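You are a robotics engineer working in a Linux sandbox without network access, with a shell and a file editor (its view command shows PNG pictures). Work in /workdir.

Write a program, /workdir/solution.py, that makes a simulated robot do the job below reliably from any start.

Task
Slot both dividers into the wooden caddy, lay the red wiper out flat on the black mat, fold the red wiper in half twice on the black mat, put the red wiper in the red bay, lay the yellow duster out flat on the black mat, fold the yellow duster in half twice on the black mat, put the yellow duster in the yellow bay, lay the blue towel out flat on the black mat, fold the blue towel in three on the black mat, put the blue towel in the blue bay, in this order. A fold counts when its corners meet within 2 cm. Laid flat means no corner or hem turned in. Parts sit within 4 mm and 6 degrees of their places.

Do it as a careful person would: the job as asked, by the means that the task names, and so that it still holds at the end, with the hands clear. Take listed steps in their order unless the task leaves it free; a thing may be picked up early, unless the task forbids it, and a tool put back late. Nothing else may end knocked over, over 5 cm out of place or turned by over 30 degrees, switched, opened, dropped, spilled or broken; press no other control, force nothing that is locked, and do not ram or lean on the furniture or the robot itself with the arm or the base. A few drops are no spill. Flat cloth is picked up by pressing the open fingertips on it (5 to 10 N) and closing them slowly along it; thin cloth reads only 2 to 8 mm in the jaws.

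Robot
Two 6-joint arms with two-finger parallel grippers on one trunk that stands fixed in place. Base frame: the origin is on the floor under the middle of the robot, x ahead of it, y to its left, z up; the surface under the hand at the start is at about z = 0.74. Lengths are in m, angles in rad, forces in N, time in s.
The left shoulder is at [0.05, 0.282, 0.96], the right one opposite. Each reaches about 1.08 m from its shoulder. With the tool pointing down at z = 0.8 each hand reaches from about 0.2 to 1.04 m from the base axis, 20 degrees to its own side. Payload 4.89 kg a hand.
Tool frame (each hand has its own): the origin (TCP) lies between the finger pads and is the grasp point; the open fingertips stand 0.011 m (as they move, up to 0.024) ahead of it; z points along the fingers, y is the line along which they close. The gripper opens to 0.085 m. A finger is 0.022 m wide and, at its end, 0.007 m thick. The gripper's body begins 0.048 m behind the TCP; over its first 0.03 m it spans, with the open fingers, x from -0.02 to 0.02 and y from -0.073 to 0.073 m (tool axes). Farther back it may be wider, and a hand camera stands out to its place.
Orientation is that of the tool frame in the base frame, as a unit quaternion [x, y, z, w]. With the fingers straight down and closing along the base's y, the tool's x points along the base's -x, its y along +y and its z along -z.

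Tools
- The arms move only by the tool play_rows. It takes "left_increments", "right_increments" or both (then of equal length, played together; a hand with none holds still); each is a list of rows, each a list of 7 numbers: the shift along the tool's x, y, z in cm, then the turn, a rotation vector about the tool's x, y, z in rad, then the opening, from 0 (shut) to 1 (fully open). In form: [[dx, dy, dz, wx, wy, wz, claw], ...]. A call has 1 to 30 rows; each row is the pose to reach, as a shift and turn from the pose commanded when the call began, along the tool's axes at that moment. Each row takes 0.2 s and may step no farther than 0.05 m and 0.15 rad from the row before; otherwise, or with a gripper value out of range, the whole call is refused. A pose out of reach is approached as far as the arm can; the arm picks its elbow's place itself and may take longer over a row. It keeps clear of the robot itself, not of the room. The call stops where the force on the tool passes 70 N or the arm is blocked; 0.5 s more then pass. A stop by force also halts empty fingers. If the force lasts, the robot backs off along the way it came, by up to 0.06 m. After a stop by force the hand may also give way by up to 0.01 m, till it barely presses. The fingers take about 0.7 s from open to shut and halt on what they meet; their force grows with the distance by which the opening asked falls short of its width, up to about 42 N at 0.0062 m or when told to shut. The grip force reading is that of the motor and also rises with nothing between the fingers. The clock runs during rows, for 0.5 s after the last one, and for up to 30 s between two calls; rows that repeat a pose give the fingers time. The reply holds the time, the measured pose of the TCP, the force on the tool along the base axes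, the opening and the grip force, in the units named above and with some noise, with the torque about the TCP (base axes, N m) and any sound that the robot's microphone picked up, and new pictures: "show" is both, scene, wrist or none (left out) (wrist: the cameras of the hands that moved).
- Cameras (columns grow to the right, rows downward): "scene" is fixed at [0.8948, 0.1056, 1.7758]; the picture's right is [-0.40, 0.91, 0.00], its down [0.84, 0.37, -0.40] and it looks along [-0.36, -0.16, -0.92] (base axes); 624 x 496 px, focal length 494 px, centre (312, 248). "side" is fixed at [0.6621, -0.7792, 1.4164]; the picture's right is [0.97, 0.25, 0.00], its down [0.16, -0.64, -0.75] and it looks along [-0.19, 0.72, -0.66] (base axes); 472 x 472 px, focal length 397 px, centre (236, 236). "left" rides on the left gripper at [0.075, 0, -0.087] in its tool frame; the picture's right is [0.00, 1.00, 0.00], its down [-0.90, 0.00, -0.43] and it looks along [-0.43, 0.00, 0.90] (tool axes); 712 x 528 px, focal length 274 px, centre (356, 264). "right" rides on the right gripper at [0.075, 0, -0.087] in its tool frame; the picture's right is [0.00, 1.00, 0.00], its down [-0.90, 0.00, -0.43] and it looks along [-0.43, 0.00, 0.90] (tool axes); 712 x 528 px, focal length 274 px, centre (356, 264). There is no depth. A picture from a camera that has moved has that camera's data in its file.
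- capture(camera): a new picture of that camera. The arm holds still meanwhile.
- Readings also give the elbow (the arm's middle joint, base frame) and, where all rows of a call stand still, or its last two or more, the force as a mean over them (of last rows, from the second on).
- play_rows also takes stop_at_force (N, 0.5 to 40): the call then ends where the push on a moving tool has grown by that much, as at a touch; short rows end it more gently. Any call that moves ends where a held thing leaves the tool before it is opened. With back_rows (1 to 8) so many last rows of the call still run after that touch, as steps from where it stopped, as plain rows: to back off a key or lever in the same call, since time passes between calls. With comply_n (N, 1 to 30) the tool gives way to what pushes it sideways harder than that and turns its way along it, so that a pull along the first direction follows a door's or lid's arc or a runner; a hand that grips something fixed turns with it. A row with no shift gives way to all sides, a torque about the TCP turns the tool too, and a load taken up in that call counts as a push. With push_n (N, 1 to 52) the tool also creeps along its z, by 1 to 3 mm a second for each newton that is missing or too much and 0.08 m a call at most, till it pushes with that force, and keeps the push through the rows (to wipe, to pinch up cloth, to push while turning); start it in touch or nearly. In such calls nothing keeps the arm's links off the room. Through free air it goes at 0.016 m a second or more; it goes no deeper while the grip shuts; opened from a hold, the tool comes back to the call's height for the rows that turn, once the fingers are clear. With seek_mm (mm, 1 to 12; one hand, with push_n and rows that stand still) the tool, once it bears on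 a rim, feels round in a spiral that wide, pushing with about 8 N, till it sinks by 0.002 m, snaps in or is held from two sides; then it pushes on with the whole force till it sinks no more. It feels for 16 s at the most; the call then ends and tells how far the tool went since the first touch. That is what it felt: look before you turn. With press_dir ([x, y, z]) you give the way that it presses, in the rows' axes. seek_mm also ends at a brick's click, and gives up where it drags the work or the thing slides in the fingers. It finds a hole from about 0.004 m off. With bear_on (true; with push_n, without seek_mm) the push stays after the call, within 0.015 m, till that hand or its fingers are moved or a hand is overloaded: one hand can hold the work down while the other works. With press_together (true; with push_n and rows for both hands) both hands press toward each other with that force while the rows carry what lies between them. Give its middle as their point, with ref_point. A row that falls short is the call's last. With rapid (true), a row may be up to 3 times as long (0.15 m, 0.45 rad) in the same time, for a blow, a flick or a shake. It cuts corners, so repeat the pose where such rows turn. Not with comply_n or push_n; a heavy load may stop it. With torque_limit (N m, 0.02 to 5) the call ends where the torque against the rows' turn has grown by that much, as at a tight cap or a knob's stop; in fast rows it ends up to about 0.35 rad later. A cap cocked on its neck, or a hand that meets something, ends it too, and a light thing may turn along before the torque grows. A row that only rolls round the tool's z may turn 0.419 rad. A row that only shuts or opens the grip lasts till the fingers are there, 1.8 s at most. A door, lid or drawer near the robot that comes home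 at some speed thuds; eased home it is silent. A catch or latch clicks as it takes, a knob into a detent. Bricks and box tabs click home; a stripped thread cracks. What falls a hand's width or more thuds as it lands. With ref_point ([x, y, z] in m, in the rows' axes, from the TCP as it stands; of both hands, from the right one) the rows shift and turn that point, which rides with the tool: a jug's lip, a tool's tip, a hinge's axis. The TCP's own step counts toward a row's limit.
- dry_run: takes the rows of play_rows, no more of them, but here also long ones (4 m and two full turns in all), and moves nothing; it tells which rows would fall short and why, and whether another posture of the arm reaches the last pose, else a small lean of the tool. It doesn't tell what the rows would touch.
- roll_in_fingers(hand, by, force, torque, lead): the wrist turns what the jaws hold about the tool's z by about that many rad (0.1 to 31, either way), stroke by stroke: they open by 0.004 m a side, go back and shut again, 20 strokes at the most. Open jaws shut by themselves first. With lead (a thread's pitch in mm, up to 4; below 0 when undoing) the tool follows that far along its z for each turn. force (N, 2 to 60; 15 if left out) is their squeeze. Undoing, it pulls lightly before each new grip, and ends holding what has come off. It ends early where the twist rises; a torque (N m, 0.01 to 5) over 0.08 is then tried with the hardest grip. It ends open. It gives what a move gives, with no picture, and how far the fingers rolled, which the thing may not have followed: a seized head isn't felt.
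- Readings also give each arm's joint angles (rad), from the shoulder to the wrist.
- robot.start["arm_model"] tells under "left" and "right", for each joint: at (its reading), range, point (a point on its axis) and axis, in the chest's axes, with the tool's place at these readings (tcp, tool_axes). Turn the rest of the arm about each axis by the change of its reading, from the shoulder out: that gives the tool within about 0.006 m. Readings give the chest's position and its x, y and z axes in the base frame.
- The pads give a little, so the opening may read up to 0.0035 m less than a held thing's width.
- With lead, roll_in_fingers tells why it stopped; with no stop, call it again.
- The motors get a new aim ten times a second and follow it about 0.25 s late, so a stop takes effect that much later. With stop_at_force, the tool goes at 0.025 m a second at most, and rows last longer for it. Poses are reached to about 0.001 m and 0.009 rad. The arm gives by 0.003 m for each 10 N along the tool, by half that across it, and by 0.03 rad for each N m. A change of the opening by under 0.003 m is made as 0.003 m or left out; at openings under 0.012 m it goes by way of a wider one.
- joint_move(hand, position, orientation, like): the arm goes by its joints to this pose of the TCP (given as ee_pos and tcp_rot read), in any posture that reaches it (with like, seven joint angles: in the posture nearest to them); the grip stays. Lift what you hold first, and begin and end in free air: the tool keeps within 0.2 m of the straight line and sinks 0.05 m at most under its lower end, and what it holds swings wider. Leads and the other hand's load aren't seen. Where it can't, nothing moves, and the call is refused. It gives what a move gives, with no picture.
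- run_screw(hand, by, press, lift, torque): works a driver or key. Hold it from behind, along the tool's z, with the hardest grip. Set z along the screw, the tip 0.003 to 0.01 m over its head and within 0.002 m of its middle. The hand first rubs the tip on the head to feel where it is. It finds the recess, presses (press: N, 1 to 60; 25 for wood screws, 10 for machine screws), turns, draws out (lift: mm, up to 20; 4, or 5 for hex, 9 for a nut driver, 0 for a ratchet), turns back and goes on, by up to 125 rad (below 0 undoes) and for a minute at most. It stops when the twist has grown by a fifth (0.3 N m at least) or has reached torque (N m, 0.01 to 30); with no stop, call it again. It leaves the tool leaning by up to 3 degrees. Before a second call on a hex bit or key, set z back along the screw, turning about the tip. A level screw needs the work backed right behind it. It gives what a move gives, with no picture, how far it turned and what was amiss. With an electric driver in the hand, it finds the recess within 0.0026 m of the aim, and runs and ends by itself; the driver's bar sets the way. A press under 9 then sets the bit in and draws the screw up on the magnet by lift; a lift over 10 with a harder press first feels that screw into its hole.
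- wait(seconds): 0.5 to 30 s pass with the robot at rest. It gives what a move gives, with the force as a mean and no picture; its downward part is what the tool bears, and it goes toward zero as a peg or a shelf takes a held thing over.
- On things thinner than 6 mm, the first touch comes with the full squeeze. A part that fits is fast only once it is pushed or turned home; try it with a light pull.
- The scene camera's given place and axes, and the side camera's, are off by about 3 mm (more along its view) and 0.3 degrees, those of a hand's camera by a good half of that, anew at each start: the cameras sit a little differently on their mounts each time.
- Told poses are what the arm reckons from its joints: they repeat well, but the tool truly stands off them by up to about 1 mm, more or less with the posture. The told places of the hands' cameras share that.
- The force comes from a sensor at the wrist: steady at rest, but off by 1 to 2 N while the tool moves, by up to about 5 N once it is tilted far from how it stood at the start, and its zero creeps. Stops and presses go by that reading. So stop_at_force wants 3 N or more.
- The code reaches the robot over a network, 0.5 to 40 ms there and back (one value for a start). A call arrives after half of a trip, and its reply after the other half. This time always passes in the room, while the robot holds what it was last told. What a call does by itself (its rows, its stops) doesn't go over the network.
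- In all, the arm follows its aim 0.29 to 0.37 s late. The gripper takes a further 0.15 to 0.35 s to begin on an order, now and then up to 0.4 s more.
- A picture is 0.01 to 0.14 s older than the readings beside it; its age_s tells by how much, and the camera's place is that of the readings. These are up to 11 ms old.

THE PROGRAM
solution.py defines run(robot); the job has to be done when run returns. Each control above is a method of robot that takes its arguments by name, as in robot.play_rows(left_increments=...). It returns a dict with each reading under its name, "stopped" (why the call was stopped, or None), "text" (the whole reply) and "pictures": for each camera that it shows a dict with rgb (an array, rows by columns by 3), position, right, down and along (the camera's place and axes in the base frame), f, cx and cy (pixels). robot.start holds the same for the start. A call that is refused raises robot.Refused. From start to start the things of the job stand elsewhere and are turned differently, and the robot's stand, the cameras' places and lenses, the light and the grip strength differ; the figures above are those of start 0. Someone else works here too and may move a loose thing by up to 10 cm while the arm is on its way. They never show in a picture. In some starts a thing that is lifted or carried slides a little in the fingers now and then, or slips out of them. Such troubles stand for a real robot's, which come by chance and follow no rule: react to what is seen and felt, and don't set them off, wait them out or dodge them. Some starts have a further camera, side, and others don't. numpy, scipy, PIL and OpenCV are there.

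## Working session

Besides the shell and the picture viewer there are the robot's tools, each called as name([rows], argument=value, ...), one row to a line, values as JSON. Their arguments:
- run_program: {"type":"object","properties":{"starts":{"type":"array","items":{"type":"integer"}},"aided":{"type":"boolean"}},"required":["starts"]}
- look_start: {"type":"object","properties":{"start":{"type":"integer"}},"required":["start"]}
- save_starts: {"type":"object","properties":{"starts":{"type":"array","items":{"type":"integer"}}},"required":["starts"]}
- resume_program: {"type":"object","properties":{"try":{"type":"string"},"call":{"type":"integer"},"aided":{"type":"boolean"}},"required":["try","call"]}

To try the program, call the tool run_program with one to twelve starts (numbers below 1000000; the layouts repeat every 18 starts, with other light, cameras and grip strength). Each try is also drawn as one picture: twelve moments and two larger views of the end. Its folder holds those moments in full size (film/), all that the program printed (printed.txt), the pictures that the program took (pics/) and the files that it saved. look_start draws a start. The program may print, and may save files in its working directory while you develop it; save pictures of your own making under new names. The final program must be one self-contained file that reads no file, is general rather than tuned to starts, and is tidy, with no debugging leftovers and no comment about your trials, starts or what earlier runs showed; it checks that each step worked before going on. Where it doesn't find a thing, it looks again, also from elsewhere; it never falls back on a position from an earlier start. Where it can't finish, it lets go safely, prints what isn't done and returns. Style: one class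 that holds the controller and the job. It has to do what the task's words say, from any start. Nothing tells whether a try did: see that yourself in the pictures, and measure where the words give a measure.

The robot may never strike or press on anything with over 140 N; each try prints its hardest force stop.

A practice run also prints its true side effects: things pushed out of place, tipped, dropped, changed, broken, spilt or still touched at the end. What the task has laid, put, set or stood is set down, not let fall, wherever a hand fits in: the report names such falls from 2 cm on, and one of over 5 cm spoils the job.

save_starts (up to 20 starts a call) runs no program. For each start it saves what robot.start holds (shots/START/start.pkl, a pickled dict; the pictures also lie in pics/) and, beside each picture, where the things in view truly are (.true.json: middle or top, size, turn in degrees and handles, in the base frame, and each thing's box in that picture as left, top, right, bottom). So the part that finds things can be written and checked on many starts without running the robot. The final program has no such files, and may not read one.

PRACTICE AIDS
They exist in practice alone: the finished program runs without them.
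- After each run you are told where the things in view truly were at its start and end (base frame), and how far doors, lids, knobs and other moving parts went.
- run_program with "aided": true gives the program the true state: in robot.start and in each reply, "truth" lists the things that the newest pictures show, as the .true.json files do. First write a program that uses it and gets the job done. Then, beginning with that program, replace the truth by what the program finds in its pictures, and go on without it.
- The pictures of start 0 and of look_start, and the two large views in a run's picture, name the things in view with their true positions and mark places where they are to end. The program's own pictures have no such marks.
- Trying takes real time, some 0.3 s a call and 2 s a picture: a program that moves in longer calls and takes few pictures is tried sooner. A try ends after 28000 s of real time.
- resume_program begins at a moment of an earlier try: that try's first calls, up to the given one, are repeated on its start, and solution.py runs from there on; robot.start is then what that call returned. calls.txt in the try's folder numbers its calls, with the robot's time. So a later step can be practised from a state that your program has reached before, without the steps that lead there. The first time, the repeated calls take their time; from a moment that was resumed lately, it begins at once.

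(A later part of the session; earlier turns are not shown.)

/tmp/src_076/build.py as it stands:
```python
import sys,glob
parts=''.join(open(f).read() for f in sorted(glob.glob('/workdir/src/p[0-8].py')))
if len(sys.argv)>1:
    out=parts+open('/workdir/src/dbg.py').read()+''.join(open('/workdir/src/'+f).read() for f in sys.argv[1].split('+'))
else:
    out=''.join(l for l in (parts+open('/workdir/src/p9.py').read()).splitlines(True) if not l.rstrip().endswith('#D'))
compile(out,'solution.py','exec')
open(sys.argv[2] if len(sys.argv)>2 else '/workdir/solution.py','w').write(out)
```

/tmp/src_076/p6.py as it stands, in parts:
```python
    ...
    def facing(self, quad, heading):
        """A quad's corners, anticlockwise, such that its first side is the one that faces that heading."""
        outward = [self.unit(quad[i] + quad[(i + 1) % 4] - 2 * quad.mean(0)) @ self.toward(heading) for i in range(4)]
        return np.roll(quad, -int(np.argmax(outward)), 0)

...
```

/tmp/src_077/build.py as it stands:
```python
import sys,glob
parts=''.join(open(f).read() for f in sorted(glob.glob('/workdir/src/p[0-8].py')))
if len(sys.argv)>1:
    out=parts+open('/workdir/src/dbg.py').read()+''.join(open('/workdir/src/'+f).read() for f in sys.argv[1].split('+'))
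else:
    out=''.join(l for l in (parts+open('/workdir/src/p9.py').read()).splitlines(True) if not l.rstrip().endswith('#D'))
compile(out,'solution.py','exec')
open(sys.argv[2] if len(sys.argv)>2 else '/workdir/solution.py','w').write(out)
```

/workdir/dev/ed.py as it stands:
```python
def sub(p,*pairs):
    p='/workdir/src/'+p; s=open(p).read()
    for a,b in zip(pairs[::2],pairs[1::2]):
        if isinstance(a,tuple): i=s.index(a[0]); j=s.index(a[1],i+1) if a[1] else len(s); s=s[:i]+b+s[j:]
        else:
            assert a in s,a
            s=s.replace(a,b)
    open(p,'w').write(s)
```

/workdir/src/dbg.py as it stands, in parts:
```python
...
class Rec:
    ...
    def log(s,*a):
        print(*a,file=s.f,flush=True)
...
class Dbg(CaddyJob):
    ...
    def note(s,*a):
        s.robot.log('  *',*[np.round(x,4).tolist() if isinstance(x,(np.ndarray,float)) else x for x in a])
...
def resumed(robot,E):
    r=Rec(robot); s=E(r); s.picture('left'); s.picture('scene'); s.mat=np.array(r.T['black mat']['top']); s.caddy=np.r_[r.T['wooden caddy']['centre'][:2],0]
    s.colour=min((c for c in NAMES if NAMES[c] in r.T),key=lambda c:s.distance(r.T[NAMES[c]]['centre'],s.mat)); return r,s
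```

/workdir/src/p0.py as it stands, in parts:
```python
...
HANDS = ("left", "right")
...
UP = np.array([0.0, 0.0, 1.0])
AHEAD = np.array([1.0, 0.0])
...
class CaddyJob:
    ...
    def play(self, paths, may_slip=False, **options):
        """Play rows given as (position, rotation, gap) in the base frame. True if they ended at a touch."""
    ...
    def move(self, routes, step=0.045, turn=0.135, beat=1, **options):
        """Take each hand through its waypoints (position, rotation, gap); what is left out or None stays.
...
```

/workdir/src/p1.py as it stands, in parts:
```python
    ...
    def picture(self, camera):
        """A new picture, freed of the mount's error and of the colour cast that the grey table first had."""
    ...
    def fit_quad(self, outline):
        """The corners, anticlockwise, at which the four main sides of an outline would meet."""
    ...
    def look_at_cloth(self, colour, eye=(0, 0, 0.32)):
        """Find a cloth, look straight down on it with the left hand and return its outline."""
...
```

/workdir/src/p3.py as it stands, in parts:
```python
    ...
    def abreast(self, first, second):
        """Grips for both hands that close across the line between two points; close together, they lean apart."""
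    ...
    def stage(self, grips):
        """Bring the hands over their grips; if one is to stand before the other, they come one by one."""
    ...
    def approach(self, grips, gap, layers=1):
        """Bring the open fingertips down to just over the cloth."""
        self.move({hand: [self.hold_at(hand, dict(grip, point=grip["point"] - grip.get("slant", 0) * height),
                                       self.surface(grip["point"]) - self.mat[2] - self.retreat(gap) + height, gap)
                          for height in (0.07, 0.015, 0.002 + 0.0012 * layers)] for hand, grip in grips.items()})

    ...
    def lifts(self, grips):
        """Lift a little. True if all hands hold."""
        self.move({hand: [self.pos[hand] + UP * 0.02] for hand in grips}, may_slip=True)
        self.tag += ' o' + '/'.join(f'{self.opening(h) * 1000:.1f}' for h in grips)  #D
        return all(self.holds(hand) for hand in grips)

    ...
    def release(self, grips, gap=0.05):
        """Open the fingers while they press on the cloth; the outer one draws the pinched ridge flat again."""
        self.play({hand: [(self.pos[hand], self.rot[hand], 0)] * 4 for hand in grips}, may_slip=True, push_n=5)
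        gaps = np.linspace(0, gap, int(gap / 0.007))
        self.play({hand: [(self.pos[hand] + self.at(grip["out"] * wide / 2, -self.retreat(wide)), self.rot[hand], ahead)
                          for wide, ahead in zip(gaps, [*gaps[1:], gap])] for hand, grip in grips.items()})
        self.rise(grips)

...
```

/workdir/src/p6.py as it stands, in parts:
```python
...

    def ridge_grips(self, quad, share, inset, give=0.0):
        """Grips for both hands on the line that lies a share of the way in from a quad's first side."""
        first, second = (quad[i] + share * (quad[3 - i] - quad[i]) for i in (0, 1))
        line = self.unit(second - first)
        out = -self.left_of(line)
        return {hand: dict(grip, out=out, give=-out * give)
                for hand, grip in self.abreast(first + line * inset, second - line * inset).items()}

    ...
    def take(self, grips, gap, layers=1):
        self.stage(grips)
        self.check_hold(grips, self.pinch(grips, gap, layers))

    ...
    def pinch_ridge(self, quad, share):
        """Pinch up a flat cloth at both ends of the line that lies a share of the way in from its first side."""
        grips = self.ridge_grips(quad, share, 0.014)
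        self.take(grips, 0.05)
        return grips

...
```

```bash
cd /workdir; cat src/dbg.py src/x110.py src/e112.py src/e111.py src/build.py dev/v.sh dev/pin2.py
```

```text
import os, pickle, time, traceback
NAMES={'red':'red wiper','yellow':'yellow duster','blue':'blue towel'}
class TimeUp(BaseException): pass
class Rec:
    cap=1e9
    def __init__(s, r):
        s.r=r; s.start=r.start; s.Refused=r.Refused; s.f=open('log.txt','w'); s.n=0; s.T={}; s.take(r.start); s.clock=r.start.get('clock',0)
    def take(s,rep):
        for x in rep.get('truth') or []: s.T[x['name']]=x
    def log(s,*a):
        print(*a,file=s.f,flush=True)
    def __getattr__(s,name):
        def call(**kw):
            if s.clock>s.cap: raise TimeUp
            try: rep=getattr(s.r,name)(**kw)
            except Exception as e:
                s.log('REFUSED',name,e); raise
            s.n+=1; s.take(rep); s.clock=rep.get('clock',s.clock)
            o={k:v for k,v in kw.items() if 'incre' not in k}
            line=f"#{s.n} {s.clock:.1f} {name if name!='play_rows' else ''}{o if o else ''}"
            for h in ('left','right'):
                if (h+'_increments' in kw or name=='wait' or kw.get('hand')==h) and h+'_ee_pos' in rep:
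                    line+=f" | {h[0].upper()} {rep[h+'_ee_pos']} F{rep[h+'_wrist_force']} o{rep[h+'_opening']*1000:.1f}".replace(', ',',')+(' T'+str(rep[h+'_torque']) if 'push_n' in kw else '')
            if rep.get('stopped'): line+=' STOP '+str(rep['stopped'])[:110]
            extra=[l for l in rep.get('text','').split('\n') if not l.startswith(('clock','left_','right_','chest','left joints','right joints','stopped in','stops so far'))]
            if extra and name!='capture': line+=' TXT '+' / '.join(extra)[:300]
            s.log(line)
            for c,p in (rep.get('pictures') or {}).items():
                q=dict(p); q['rgb']=cv2.imencode('.png',p['rgb'])[1]
                pickle.dump({'pic':q,'truth':rep.get('truth')},open(f'c{s.n:03d}_{c}.pkl','wb'))
            return rep
        return call
class Dbg(CaddyJob):
    tag=''
    def note(s,*a):
        s.robot.log('  *',*[np.round(x,4).tolist() if isinstance(x,(np.ndarray,float)) else x for x in a])
    V=(.056,.037,.008)
    def px(s,p): return tuple(int(round(x)) for x in ((np.array(p[:2])-s.view[1])*1000)[::-1])
    def draw(s,c,colour):
        im=np.ascontiguousarray(s.view[0][...,::-1]*255).clip(0,255).astype(np.uint8); t=s.robot.T.get(NAMES[colour]); s.lasttag=tag=s.tag; s.tag=''; s.colour=colour
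        if c is not None:
            for p in c[::3]: cv2.circle(im,s.px(p),0,(255,255,255))
            for k in s.corners(c):
                if k['doubt']<4: cv2.putText(im,f"{k['doubt']:.1f}",s.px(k['point']-s.unit(sum(k['sides']))*0.02-[0,0.015]),0,0.6,(0,255,0),2,cv2.LINE_AA)
            tag+=f' A{s.area(c)*1e4:.0f}'
        if t:
            for i,p in enumerate(t['own_corners']):
                cv2.circle(im,s.px(p),3,(255,255,0),-1); cv2.putText(im,str(i),s.px(p),0,0.6,(255,255,0),2,cv2.LINE_AA)
            tag+=f" {t['lies_open']*100:.0f}%"
            s.note('truth',colour,t['lies_open'],t['top_z'],t['own_corners'])
        s.note('SEE',colour,tag)
        cv2.putText(im,f"{s.robot.n}{tag}",(5,40),0,0.65,(0,255,255),2,cv2.LINE_AA)
        s.im=im; s.imname=f'v{s.robot.n:03d}.jpg'; cv2.imwrite(s.imname,im)
    def mark(s,text,grips):
        for g in grips:
            for w in(1,-1):
                f=g['point']+w*0.024*g['out']; n=s.left_of(g['out'])*0.011; cv2.line(s.im,s.px(f-n),s.px(f+n),(255,0,255),4)
        cv2.putText(s.im,text,(115,540),0,1.2,(255,0,255),3); cv2.imwrite(s.imname,s.im); s.note('ACT',text)
    def hung(s,view,pic,colour,top,across,found):
        s.colour=colour
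        im=np.ascontiguousarray(view.transpose(1,0,2)[::-1,::-1,::-1]*255).clip(0,255).astype(np.uint8); P=lambda q:(int(round(210-q[0]*1000)),int(round(-q[1]*1000)))
        for c in found[:1]:
            for q in c[::4]: cv2.circle(im,P(q),0,(0,0,0))
        t=s.robot.T.get(NAMES[colour]); u=s.unit((top-pic['position'])[:2])
        for i,p in enumerate(t['own_corners'] if t else []):
            d=np.array(p)-pic['position']; q=pic['position']+d*((top-pic['position'])[:2]@u)/(d[:2]@u)-top
            c=(255,255,0) if (np.array(p)-top)[:2]@u<0 else (255,0,255); cv2.circle(im,P((q@across,q[2])),2,c,-1); cv2.putText(im,str(i),P((q@across,q[2])),0,0.5,c,1,cv2.LINE_AA)
        if t: s.note('HANG',top,s.yaw(s.rot['left']),s.yaw(s.rot['right']),t['own_corners'])
        if s.tag: s.note('SEE',colour,s.tag)
        im=im[90:400,105:315].copy(); cv2.putText(im,f'{s.robot.n}{s.tag}',(2,14),0,0.5,(0,255,0),1,cv2.LINE_AA); s.tag=''
        s.imname=f'h{s.robot.n:03d}.jpg'; cv2.imwrite(s.imname,im)
    def aimed(s,hand,p,target):
        if 'seen' in target:
            f,q=target['seen']; im=cv2.imread(f); cv2.circle(im,(int(105-q[0]*1000),int(-90-q[1]*1000)),10,(0,200,0),2); cv2.imwrite(f,im)
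        s.note('ACT',('Sh' if 'seen' in target else 'Lo')+f"{np.linalg.norm(target['point'])*1000:.0f}")
        return
        pic=s.picture(hand); T=np.array(s.robot.T[NAMES[s.colour]]['own_corners']); i=np.linalg.norm(T-p,axis=1).argmin()
        s.note('RES',i,np.round(s.spin(-s.yaw(s.rot[hand])).apply(T[i]-p)*1000).astype(int))
        im=pic['rgb'][...,::-1].copy(); cv2.circle(im,tuple(s.project(pic,p).astype(int).tolist()),6,(0,255,0),2)
        for q in T: cv2.circle(im,tuple(np.clip(s.project(pic,q),-99,999).astype(int).tolist()),3,(255,255,0),-1)
        cv2.imwrite(f'h{s.robot.n:03d}.jpg',im[::-1,::-1][60:460,206:506])
    way=np.array([1.,0])
    def offs(s):
        if not s.robot.T: return ''
        t=s.robot.T[NAMES[s.colour]]; T=np.array(t['own_corners']); D=np.linalg.norm(T[:,None]-T[None],axis=2)*1000; air=t['top_z']>0.84
        if not air and s.colour!='blue': T=T[np.argsort(T[:,2],kind='stable')]; D=np.linalg.norm(T[:,None]-T[None],axis=2)*1000
        Q=np.c_[-T[:,2] if air else T[:,:2]@-s.way,T[:,:2]@s.left_of(-s.way)]*1000; f=lambda v:'%d,%d'%tuple(np.round(v))
        if s.colour=='blue' or D.max()<150: txt=' '.join(f(q-Q.mean(0)) for q in Q)+('' if s.colour=='blue' or air else f' ={D.max():.0f}')
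        else: o=np.argsort(-T[:,1]); txt=' '.join(n+f(Q[max(p)]-Q[min(p)]) for n,p in (('L',o[:2]),('R',o[2:])))
        return txt+('' if air else f" h{(t['top_z']-0.744)*1000:.0f}")
    def spy(s,tag,way=None):
        if way is not None: s.way=way
        if not s.robot.T: return
        for cam in ('left','right','scene'):
            s.robot.T.pop(NAMES[s.colour],0); s.picture(cam)
            if NAMES[s.colour] in s.robot.T: return s.note('FOLD',tag,s.offs())
    def snap(s,cam):
        im=s.picture(cam)['rgb'][230:410,266:446,::-1]; im=cv2.resize(np.uint8(np.clip(im,0,1)**.7*255),(360,360),interpolation=cv2.INTER_CUBIC)
        cv2.imwrite(f'g{s.robot.n:03d}.jpg',im)
    def hem(s,ends):
        t=s.robot.T.get(NAMES[s.colour]); e=''
        if t: T=np.array(t['own_corners']); T=T[np.argsort(T[:,2])[:2]]; e=f'/{s.distance(*T)*1000:.0f} e{s.distance(T.mean(0),np.mean(ends,0))*1000:.0f}'
        s.note('FOLD',f'hem a{(np.mean(ends,0)-s.mat[:2])[0]*1000:.0f} s{s.distance(*ends)*1000:.0f}{e}')
    def close(s,pic,c,txt):
        im=np.ascontiguousarray(s.top_view(pic,c,0.165,0.0005)[...,::-1]*255).clip(0,255).astype(np.uint8)
        for p in s.robot.T[NAMES[s.colour]]['own_corners'] if s.robot.T else []:
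            cv2.circle(im,tuple(int(x) for x in ((p[:2]-c[:2]+0.165)*2000)[::-1]),3,(255,255,0),-1)
        cv2.putText(im,txt,(5,650),0,1,(0,255,255),2,cv2.LINE_AA); cv2.imwrite(f'f{s.robot.n:03d}.jpg',im)
    def judge(s,sides,flaws):
        s.note('FOLD','Q'+'/'.join('%d'%x for x in sides*1000)+f" a{flaws['astray']*1000:.0f}"+s.lasttag,s.offs()); os.remove(s.imname)
        s.close(s.view[2],s.at(flaws['quad'].mean(0),s.mat[2]+0.003),s.offs())
    def inbay(s,pic,c):
        s.note('FOLD','BAY'+s.tag,s.offs()); s.tag=''; s.close(pic,c,s.offs())
    def held(s,tag):
        txt=tag+' F%.0f'%s.force('right')[2]
        if s.robot.T:
            s.picture('right'); pos=s.measured('right')[0]; t=min((s.robot.T[n+' divider'] for n in SLOTS if n+' divider' in s.robot.T),key=lambda t:s.distance(t['centre'],pos))
            txt+=' '+','.join('%.0f'%x for x in (t['centre']-pos)*1000)+f" t{t['tilt']} z{(t['foot_top_z'][0]-0.7)*1000:.0f}"
        s.note('RES',txt)
STARTS=[[0.5426, 0.2492, 1.0047], [0.5435, 0.1382, 1.0821], [0.6012, 0.3192, 1.0434], [0.5409, 0.1473, 1.0404], [0.5166, 0.2174, 1.0913], [0.6286, 0.2641, 1.0818], [0.6659, 0.305, 1.0062], [0.5519, 0.0977, 1.0902], [0.6188, 0.2939, 1.0737], [0.5923, 0.3202, 1.0646], [0.6824, 0.3433, 1.0726], [0.5719, 0.2745, 1.0612], [0.5277, 0.1916, 1.0394], [0.5976, 0.3557, 0.9914], [0.5326, 0.1744, 1.0662], [0.5139, 0.2244, 1.0403], [0.658, 0.2508, 1.086], [0.598, 0.4542, 1.0277]]
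def startno(robot): return int(np.argmin(np.linalg.norm(np.array(STARTS)-robot.start['left_ee_pos'],axis=1)))
def resumed(robot,E):
    r=Rec(robot); s=E(r); s.picture('left'); s.picture('scene'); s.mat=np.array(r.T['black mat']['top']); s.caddy=np.r_[r.T['wooden caddy']['centre'][:2],0]
    s.colour=min((c for c in NAMES if NAMES[c] in r.T),key=lambda c:s.distance(r.T[NAMES[c]]['centre'],s.mat)); return r,s
class E(Dbg):
    def profile(s,p):
        s.move({'left':[s.aside('left')]},**BRISK)
        s.move({'right':[(s.at(p,.93),s.down(np.pi/2,-.9),JAW)]+[s.at(p,.85)]*3}); im=s.picture('right')['rgb'][100:460,176:536,::-1]; s.rise(height=.2)
        cv2.imwrite(f'g{s.robot.n:03d}.jpg',np.uint8(np.clip(im,0,1)**.7*255)[::-1,::-1])
    def spy(s,tag):
        Dbg.spy(s,tag); p=s.picture('scene'); c=s.project(p,s.pos['right']-UP*.08).astype(int); im=np.pad(p['rgb'],((90,90),(90,90),(0,0)))[c[1]:c[1]+180,c[0]:c[0]+180,::-1]
        cv2.imwrite(f'g{s.robot.n:03d}.jpg',cv2.resize(np.uint8(np.clip(im,0,1)*255),(360,360),interpolation=cv2.INTER_CUBIC))
def run(robot):
    r,s=resumed(robot,E); c=s.colour
    try:
        q=s.fold(c,s.look_at_cloth(c),1); s.profile(q[0]+[-.04,0]); s.stow_strip(c,q); s.note('RES',s.lies_in_bay(c))
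    except Exception: r.log(traceback.format_exc())
class E(Dbg):
    def lay_flat(s,colour):
        s.colour=colour; o=Dbg.lay_flat(s,colour); s.robot.cap=min(max(s.robot.cap,s.robot.clock+120),CAP+100); return o
def run(robot):
    r=Rec(robot); s=E(r); r.cap=CAP
    try: s.work()
    except TimeUp: pass
    except Exception: r.log(traceback.format_exc())
class E(Dbg):
    def lay_flat(s,colour):
        s.colour=colour; o=Dbg.lay_flat(s,colour); s.robot.cap=min(max(s.robot.cap,s.robot.clock+130),CAP+120); return o
    def judge(s,sides,flaws):
        Dbg.judge(s,sides,flaws)
        if sides.max()>.18: return
        q=flaws['quad']; c=q[np.argmin(q@[1,1])]
        s.move({'left':[s.aside('left')]},**BRISK); p=c+[.015,.045]
        s.move({'right':[(s.at(p,.93),s.down(np.pi/2,-.9),JAW)]+[s.at(p,.83)]*3},step=.06,turn=.25,rapid=True); pic=s.picture('right'); s.rise(height=.2)
        u,v=s.project(pic,s.at(c,.75)).astype(int); im=np.pad(pic['rgb'],((100,100),(100,100),(0,0)))[v:v+200,u:u+200,::-1]
        im=cv2.resize(np.uint8(np.clip(im,0,1)**.7*255)[::-1,::-1],(400,400),interpolation=cv2.INTER_CUBIC); cv2.imwrite(f'p{s.robot.n:03d}.jpg',im)
def run(robot):
    k=startno(robot); r=Rec(robot); s=E(r); r.cap=CAP
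    try:
        s.find_mat(); s.find_caddy()
        for name in SLOTS if DIV(k) else ():
            try: s.slot_divider(name); s.note('RES',name,int(r.clock))
            except RuntimeError as e: s.set_down(e)
        for colour in ORDER(k): s.put_away(colour); s.note('RES','stowed',int(r.clock))
    except TimeUp: pass
    except Exception: r.log(traceback.format_exc())
import sys,glob
parts=''.join(open(f).read() for f in sorted(glob.glob('/workdir/src/p[0-9].py')))
if len(sys.argv)>1:
    out=parts+open('/workdir/src/dbg.py').read()+''.join(open('/workdir/src/'+f).read() for f in sys.argv[1].split('+'))
else:
    out=''.join(l for l in parts.splitlines(True) if not l.rstrip().endswith('#D'))
compile(out,'solution.py','exec')
open(sys.argv[2] if len(sys.argv)>2 else '/workdir/solution.py','w').write(out)
cd /workdir; python3 src/build.py $1; shift; for a in "$@"; do echo "$a" >> solution.py; done
import sys,glob,re,numpy as np,collections
G=collections.defaultdict(list)
for run in sys.argv[1:]:
  for r in sorted(glob.glob(f'/workdir/runs/{run}*'),key=lambda r:int(r.split('start')[1])):
    L=open(r+'/log.txt').read().split('\n'); seen=collections.Counter()
    for i,l in enumerate(L):
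        if not l.startswith('  * RES flat'): continue
        t=[x for x in L[:i] if x.startswith('  * truth')][-1]; col=t.split()[2]; T=np.array(eval(t[t.index('[['):])); seen[col]+=1
        if col=='blue': continue
        q=next((x for x in L[i:i+50] if 'FOLD Q' in x),None)
        if not q: continue
        w=list(map(int,re.search(r'Q\d+/(\d+)/\d+/(\d+)',q).groups())); o=re.search(r' o([\d.]+)/([\d.]+)',q); o=list(map(float,o.groups()))
        u,v=(T[1]-T[0])[:2],(T[3]-T[0])[:2]; face='up' if u[0]*v[1]-u[1]*v[0]>0 else 'dn'; ax='01' if abs(u[0])>abs(u[1]) else '03'
        G[ax,face].append(f"{run[1:]}.{r.split('start')[1]}{col[0]}{seen[col]}:"+''.join('J' if y>6 else 'M' if x<122 else '-' for x,y in zip(w,o)))
for k in sorted(G): print(k,' '.join(G[k]))
```

```bash
cd /workdir; python3 dev/pin2.py 102 111 112; python3 dev/pin.py 111
```

```text
('01', 'dn') 02.19y1:-- 11.12r1:-M 11.12r2:M- 12.38y1:-M 12.38y2:-- 12.40y1:-- 12.40y2:JM 12.42r1:-M 12.42r2:JM 12.45r2:MM 12.47r2:MM 12.52r1:-- 12.52r3:-M 12.53r1:M- 12.53r2:MM
('01', 'up') 02.18y1:-- 11.3y1:-- 11.5r1:-- 11.7r1:-M 11.7r2:M- 11.10r1:-- 11.14r1:-- 12.36r1:-J 12.38r1:-J 12.43r1:-J 12.44r1:JJ 12.45r1:-- 12.53r3:--
('03', 'dn') 11.1r1:-- 11.3r1:-- 12.36r2:-- 12.38y3:J- 12.40r1:-- 12.40y3:JM 12.47r3:-- 12.51r2:-M 12.52r2:--
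('03', 'up') 02.20y1:-- 02.28r1:MM 02.29y1:-- 02.32r1:MM 11.0r1:M- 11.1y1:MM 11.2r1:MM 11.5y1:J- 11.8r1:M- 11.17r1:MM 12.43r2:JM 12.44r2:J- 12.47r1:MM 12.49r1:-M 12.51r1:MJ
111_start0   r | len249 dx+1.8 in12 dz3.3 o3.6 w106 L11,-11  | len254 dx+1.3 in13 dz2.8 o3.2 w123 R-1,5   
111_start1   r | len251 dx+0.8 in16 dz3.4 o2.9 w130 L-1,3    | len253 dx+3.3 in10 dz2.4 o2.9 w126 R4,-1   
111_start1   y | len250 dx+1.0 in15 dz3.3 o3.2 w114 L-4,-1   | len257 dx+0.0 in13 dz1.7 o2.9 w118 R-3,-2  
111_start2   r | len254 dx+2.4 in13 dz2.3 o3.7 w114 L-4,5    | len255 dx+0.2 in13 dz3.9 o3.7 w119 R0,-1   
111_start3   r | len251 dx-1.5 in16 dz2.5 o2.4 w130 L3,-2    | len256 dx-0.4 in12 dz3.1 o2.8 w128 R4,1    
111_start3   y | len253 dx+1.0 in11 dz2.2 o2.4 w128 L3,1     | len256 dx+2.1 in14 dz2.1 o2.1 w128 R-1,-3  
111_start5   r | len255 dx-1.7 in13 dz3.3 o2.3 w130 L-4,3    | len253 dx+2.4 in13 dz2.9 o2.3 w127 R2,2    
111_start5   y | len252 dx+4.2 in12 dz3.0 o7.6 w132 L-24,-10 | len253 dx+3.0 in15 dz2.5 o2.3 w130 R-2,-7  
111_start7   r | len255 dx-0.2 in14 dz1.8 o2.8 w137 L-1,-3   | len256 dx+1.2 in12 dz1.2 o3.6 w113 R-4,-1  
111_start7   r | len252 dx+1.1 in12 dz3.6 o3.6 w113 L-1,4    | len253 dx+0.6 in13 dz2.1 o2.8 w135 R-1,-3  
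111_start8   r | len251 dx+1.8 in14 dz3.8 o3.5 w115 L4,-4    | len252 dx-0.7 in12 dz3.3 o2.4 w135 R-5,-8  
111_start10  r | len255 dx-2.6 in10 dz2.8 o2.9 w130 L0,-1    | len254 dx-1.1 in12 dz4.0 o2.4 w129 R1,-2   
111_start12  r | len254 dx+0.0 in12 dz2.9 o3.0 w134 L2,1     | len255 dx-0.6 in14 dz3.0 o3.7 w113 R-5,-7  
111_start12  r | len251 dx+1.7 in13 dz3.0 o3.3 w115 L-4,-1   | len253 dx+0.2 in15 dz2.8 o3.0 w135 R-3,1   
111_start14  r | len254 dx+1.3 in13 dz2.9 o2.9 w129 L5,1     | len256 dx+0.5 in13 dz2.7 o2.9 w131 R-2,-4  
111_start17  r | len256 dx-2.6 in14 dz4.2 o3.2 w114 L6,3     | len255 dx-3.7 in12 dz3.3 o2.9 w114 R0,-1   
```

```bash
cd /workdir; python3 - <<'E'
import sys; sys.path.insert(0,'dev')
from ed import sub
sub('p6.py','def ridge_grips(self, quad, share, inset, give=0.0):','def ridge_grips(self, quad, share, inset):',
 '''        return {hand: dict(grip, out=out, give=-out * give)
                for hand, grip in self.abreast(first + line * inset, second - line * inset).items()}''',
 '''        return {hand: dict(grip, out=out) for hand, grip in self.abreast(first + line * inset, second - line * inset).items()}''',
 'self.take(grips, 0.05)\n','self.take(grips, 0.056)\n')
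E
cat > src/x113.py <<'E'
class E(Dbg):
    def shot(s,txt):
        ims=[]
        for cam in HANDS:
            im=s.picture(cam)['rgb'][220:420,256:456,::-1]; ims.append(cv2.resize(np.uint8(np.clip(im,0,1)**.9*255),(300,300),interpolation=cv2.INTER_CUBIC))
        im=np.hstack(ims); cv2.putText(im,txt,(5,290),0,.6,(255,255,0),2,cv2.LINE_AA); cv2.imwrite(f'g{s.robot.n:03d}.jpg',im)
    def trial(s,share,gap=.056,pitch=0,yaw=0,inset=.014,force=6,roll=0,off=0):
        q=s.facing(s.fit_quad(s.look_at_cloth(s.colour)),0)
        g={h:dict(x,pitch=x['pitch']+pitch,yaw=x['yaw']+yaw,roll=roll,point=x['point']+AHEAD*off) for h,x in s.ridge_grips(q,share,inset).items()}
        s.stage(g); s.approach(g,gap)
        s.play({h:[(s.pos[h],s.rot[h],0. if shut else gap) for shut in (0,0,0,0,1,1)] for h in g},True,push_n=force)
        s.lifts(g); txt=f'{share:.2f} g{gap*1000:.0f} p{pitch} y{yaw} i{inset*1000:.0f} f{force}'+s.tag; s.note('RES',txt); s.shot(txt)
        s.move({h:[s.pos[h]-UP*.016] for h in g},may_slip=True); s.release({h:dict(x,out=np.zeros(2)) for h,x in g.items()},gap+.008)
def run(robot):
    r,s=resumed(robot,E)
    try:
        for sh,v in zip((.5,1/3,2/3,5/12,7/12),V): s.trial(sh,**v)
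    except Exception: r.log(traceback.format_exc())
E
sh dev/v.sh x113.py "V=[dict(),dict(pitch=.1),dict(pitch=-.1),dict(yaw=.2),dict(yaw=-.2)]"; cat dev/last.sh
```

```text
cd /workdir; date +%T; R=$(ls runs | grep '^[0-9]' | cut -c1-3 | sort -u | tail -$1); for n in $R; do echo $n $(python3 dev/folds.py $n | sed "s/.*${5:-^^}//") $(python3 dev/sum.py $n | grep -o '[A-Za-z]*Error.*'); done
python3 - "$2" "$3" "${4:-0}" $R <<'P'
import sys,glob
sys.path.insert(0,'/workdir/dev')
from mont import mont
mont([f for n in sys.argv[4:] for f in sorted(glob.glob(f'/workdir/runs/{n}*/f[0-9]*.jpg'))[int(sys.argv[3]):]],'/workdir/dev/m.png',int(sys.argv[1]),int(sys.argv[2]),int(sys.argv[2]))
P
```

resume_program(try="077_start1", call=57, aided=true)

```text
start 1: the program ran to its end; ended at 201 s after 62 calls; force stops 0; side effects: none; picture: runs/113_start1/film.png
truly, at the start (base frame, m): long divider middle [0.806, -0.235, 0.772], turned -95.0 degrees; short divider middle [0.766, -0.232, 0.772], turned -95.0 degrees; red wiper middle [0.73, -0.007, 0.757], its own corners [[0.682, 0.086, 0.741], [0.691, -0.011, 0.741], [0.792, -0.046, 0.741], [0.757, 0.059, 0.741]], 25% lying open; black mat top [0.462, 0.025, 0.744], turned -90.0 degrees; red bay top [0.422, -0.255, 0.746], turned -90.0 degrees; yellow duster middle [0.959, 0.036, 0.754], its own corners [[0.949, 0.148, 0.745], [0.959, 0.052, 0.741], [0.945, -0.09, 0.741], [1.03, 0.049, 0.741]], 26% lying open; yellow bay top [0.612, -0.255, 0.746], turned -90.0 degrees; blue towel middle [0.72, 0.284, 0.754], its own corners [[0.732, 0.382, 0.741], [0.773, 0.289, 0.741], [0.73, 0.195, 0.741], [0.595, 0.231, 0.741]], 33% lying open; blue bay top [0.517, -0.41, 0.746], turned -90.0 degrees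; wooden caddy middle [0.517, -0.325, 0.762], turned -90.0 degrees; divider rest middle [0.786, -0.234, 0.752], turned -95.0 degrees
truly, at the end (base frame, m): long divider middle [0.806, -0.235, 0.772], turned -95.0 degrees; short divider middle [0.766, -0.232, 0.772], turned -95.0 degrees; red wiper middle [0.729, -0.007, 0.756], its own corners [[0.681, 0.086, 0.741], [0.691, -0.011, 0.741], [0.792, -0.046, 0.741], [0.757, 0.059, 0.741]], 25% lying open; black mat top [0.462, 0.025, 0.744], turned -90.0 degrees; red bay top [0.422, -0.255, 0.746], turned -90.0 degrees; yellow duster middle [0.461, 0.021, 0.748], its own corners [[0.548, -0.12, 0.745], [0.33, -0.069, 0.745], [0.41, 0.165, 0.75], [0.545, 0.13, 0.745]], 73% lying open; yellow bay top [0.612, -0.255, 0.746], turned -90.0 degrees; blue towel middle [0.72, 0.284, 0.754], its own corners [[0.732, 0.382, 0.741], [0.773, 0.289, 0.741], [0.73, 0.195, 0.741], [0.595, 0.231, 0.741]], 33% lying open; blue bay top [0.517, -0.41, 0.746], turned -90.0 degrees; wooden caddy middle [0.517, -0.325, 0.762], turned -90.0 degrees; divider rest middle [0.786, -0.234, 0.752], turned -95.0 degrees; red scrap tray middle [0.677, 0.465, 0.756], turned -90.0 degrees
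```

```bash
cd /workdir; grep -h 'RES\|Error' runs/113*/log.txt; python3 - <<'E'
import glob,cv2,numpy as np
G=sorted(glob.glob('runs/113*/g*.jpg')); V=sorted(glob.glob('runs/113*/v*.jpg'))
cv2.imwrite('dev/m.png',np.vstack([np.hstack([cv2.resize(cv2.imread(v)[130:530,130:530],(300,300)),cv2.imread(g)]) for v,g in zip(V,G)]))
E
```

```text
  * RES 0.50 g56 p0 y0 i14 f6 o2.3/2.0
  * RES 0.33 g56 p0.1 y0 i14 f6 o9.5/2.3
  * RES 0.67 g56 p-0.1 y0 i14 f6 o2.0/2.0
  * RES 0.42 g56 p0 y0.2 i14 f6 o3.2/3.6
  * RES 0.58 g56 p0 y-0.2 i14 f6 o2.0/2.9
```

View /workdir/dev/m.png

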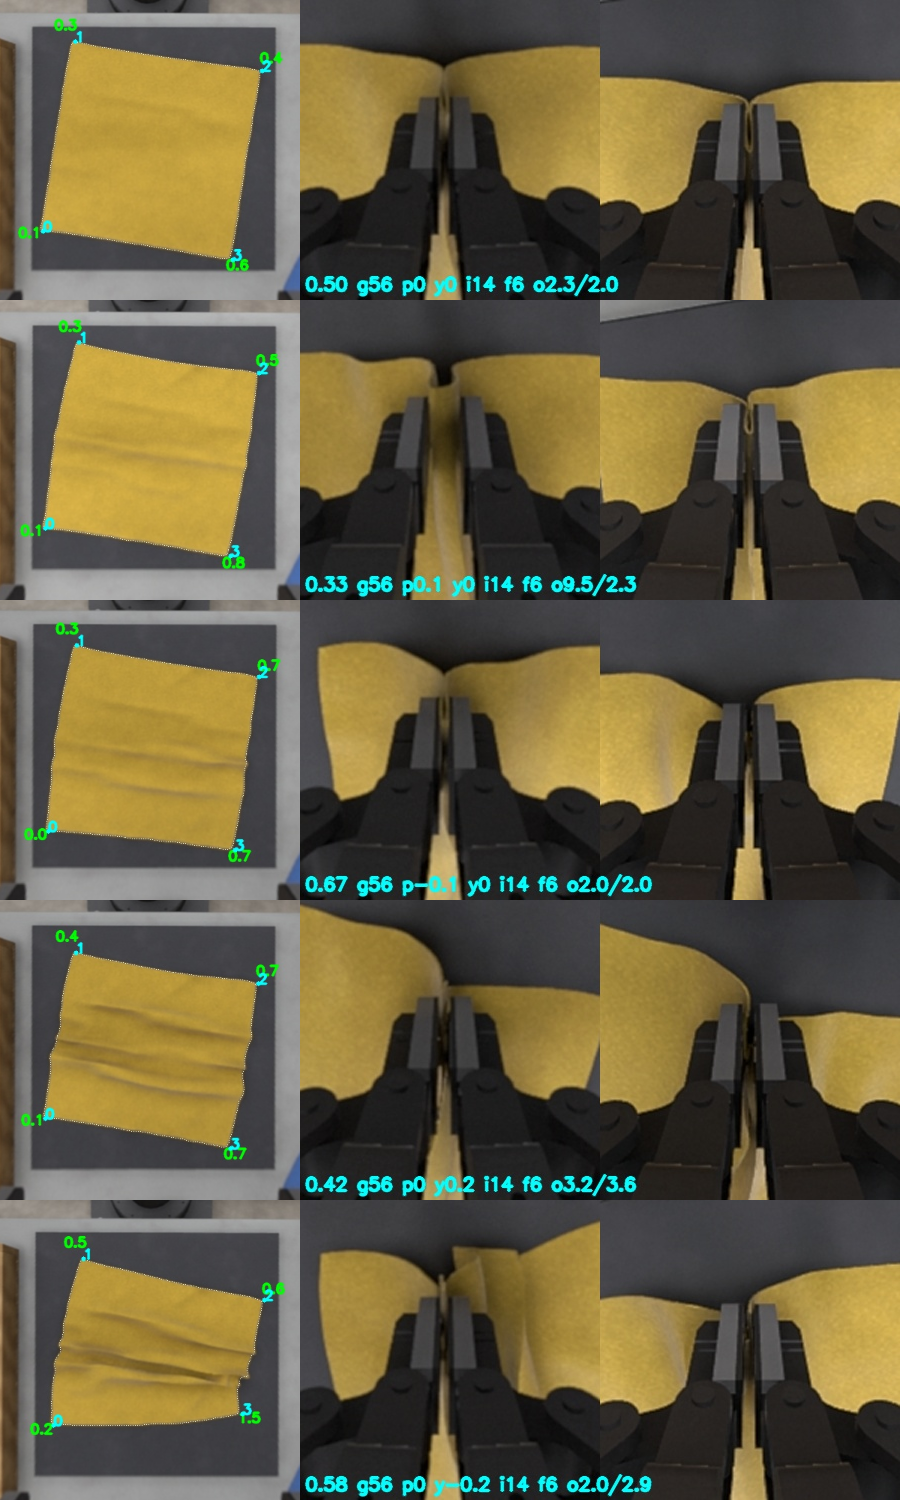

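```bash
cd /workdir; grep -B3 -A12 'RES flat' runs/111_start2/log.txt | cut -c1-260 | head -40; grep -B3  'RES flat' runs/111_start17/log.txt runs/102_start32/log.txt runs/102_start28/log.txt| grep '#' | cut -c1-100; sh dev/v.sh x113.py "V=[dict(),dict(pitch=-.12),dict(gap=.04)]"
```

```text
  * truth red 0.99 0.752 [[0.37, 0.204, 0.745], [0.362, -0.049, 0.745], [0.617, -0.052, 0.752], [0.624, 0.198, 0.745]]
  * SEE red  A649 99%
  * FLAT [4, 2, 2, 1, 4, 2] [0, 4, 1, 2] 2
  * RES flat 514
#293 516.1 {'rapid': True} | L [0.4998,0.1874,0.878] F[-0.5,-0.3,0.3] o85.3 | R [0.4894,-0.0382,0.8777] F[0.0,1.3,0.1] o85.3
#294 517.6  | L [0.4991,0.1876,0.7672] F[-0.8,-0.1,0.4] o56.4 | R [0.4898,-0.038,0.7665] F[0.1,1.2,0.3] o56.4
#295 524.3 {'push_n': 6} | L [0.4995,0.1874,0.7695] F[0.1,0.9,7.2] o4.1 T[0.0, -0.06, -0.02] | R [0.49,-0.0381,0.7704] F[0.9,1.0,4.8] o3.7 T[-0.16, 0.0, 0.0]
#296 525.2  | L [0.4989,0.1874,0.7869] F[-0.8,0.2,0.1] o3.7 | R [0.4891,-0.0385,0.7878] F[0.2,0.9,-0.6] o3.7
#297 527.1  | L [0.3813,0.1899,0.9081] F[-0.3,-0.3,-0.6] o3.7 | R [0.3819,-0.0366,0.9084] F[0.6,1.0,-0.1] o3.7
#298 528.4 {'stop_at_force': 3} | L [0.3815,0.194,0.9079] F[-0.6,-1.9,0.2] o3.7 | R [0.3824,-0.0401,0.9087] F[0.5,2.7,-0.1] o3.7 STOP stopped in row 4 (left hand): the force on the tool changed by as much as was asked; the commanded pose now li
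#299 529.3  | L [0.3819,0.1909,0.9079] F[-0.8,0.1,0.0] o3.7 | R [0.3822,-0.0376,0.9084] F[0.2,0.7,-0.2] o3.7
#300 529.3 capture{'camera': 'left'}
  * FOLD air L-4,5 R0,-1
#301 533.7  | L [0.6134,0.1912,0.7729] F[-0.8,0.1,0.1] o3.7 | R [0.6142,-0.0372,0.7731] F[-0.1,0.3,-1.1] o3.7
#302 533.7 capture{'camera': 'left'}
  * FOLD down L7,-6 R1,4 h20
```

resume_program(try="102_start28", call=84, aided=true)

```text
start 28: the program ran to its end; ended at 202 s after 38 calls; force stops 0; side effects: none; picture: runs/114_start28/film.png
truly, at the start (base frame, m): long divider middle [0.824, -0.187, 0.772], turned -87.0 degrees; short divider middle [0.784, -0.188, 0.772], turned -87.0 degrees; red wiper middle [0.691, 0.103, 0.755], its own corners [[0.633, 0.182, 0.741], [0.649, 0.122, 0.741], [0.756, 0.089, 0.741], [0.638, 0.173, 0.743]], 25% lying open; black mat top [0.462, 0.075, 0.744], turned -90.0 degrees; red bay top [0.422, -0.205, 0.746], turned -90.0 degrees; yellow duster middle [0.893, 0.055, 0.755], its own corners [[0.861, 0.163, 0.744], [0.881, 0.073, 0.74], [0.953, -0.043, 0.741], [0.931, 0.117, 0.741]], 30% lying open; yellow bay top [0.612, -0.205, 0.746], turned -90.0 degrees; blue towel middle [0.706, 0.365, 0.757], its own corners [[0.775, 0.449, 0.741], [0.777, 0.36, 0.741], [0.701, 0.284, 0.741], [0.582, 0.348, 0.741]], 29% lying open; blue bay top [0.517, -0.36, 0.746], turned -90.0 degrees; wooden caddy middle [0.517, -0.275, 0.762], turned -90.0 degrees; divider rest middle [0.804, -0.188, 0.752], turned -87.0 degrees; short stitching lock middle [0.672, -0.59, 0.748], turned -96.0 degrees; red scrap tray middle [0.677, 0.515, 0.756], turned -90.0 degrees; long stitching lock middle [0.672, -0.64, 0.748], turned -90.0 degrees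; long stitching lock middle [0.802, -0.59, 0.748], turned -87.0 degrees
truly, at the end (base frame, m): long divider middle [0.824, -0.187, 0.772], turned -87.0 degrees; short divider middle [0.784, -0.188, 0.772], turned -87.0 degrees; red wiper middle [0.465, 0.093, 0.747], its own corners [[0.359, 0.225, 0.745], [0.349, -0.027, 0.751], [0.575, -0.038, 0.745], [0.582, 0.214, 0.745]], 90% lying open; black mat top [0.462, 0.075, 0.744], turned -90.0 degrees; red bay top [0.422, -0.205, 0.746], turned -90.0 degrees; yellow duster middle [0.893, 0.055, 0.755], its own corners [[0.861, 0.163, 0.744], [0.881, 0.073, 0.74], [0.953, -0.043, 0.741], [0.931, 0.117, 0.741]], 30% lying open; yellow bay top [0.612, -0.205, 0.746], turned -90.0 degrees; blue towel middle [0.706, 0.365, 0.757], its own corners [[0.775, 0.449, 0.741], [0.777, 0.36, 0.741], [0.701, 0.284, 0.741], [0.582, 0.348, 0.741]], 29% lying open; blue bay top [0.517, -0.36, 0.746], turned -90.0 degrees; wooden caddy middle [0.517, -0.275, 0.762], turned -90.0 degrees; red scrap tray middle [0.677, 0.515, 0.756], turned -90.0 degrees; divider rest middle [0.804, -0.188, 0.752], turned -87.0 degrees
```

```bash
cd /workdir; cat > dev/g.py <<'E'
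import glob,cv2,numpy as np,sys,os
rows=[]
for n in sys.argv[1:]:
    os.system(f"grep -h 'RES\\|Error' runs/{n}*/log.txt")
    G=sorted(glob.glob(f'runs/{n}*/g*.jpg')); V=sorted(glob.glob(f'runs/{n}*/v*.jpg'))
    rows+=[np.hstack([cv2.resize(cv2.imread(v)[130:530,130:530],(300,300)),cv2.imread(g)]) for v,g in zip(V,G)]
cv2.imwrite('dev/m.png',np.vstack(rows))
E
python3 dev/g.py 114
```

```text
  * RES 0.50 g56 p0 y0 i14 f6 o3.1/3.1
  * RES 0.33 g56 p-0.12 y0 i14 f6 o7.7/8.9
  * RES 0.67 g40 p0 y0 i14 f6 o2.9/2.9
```

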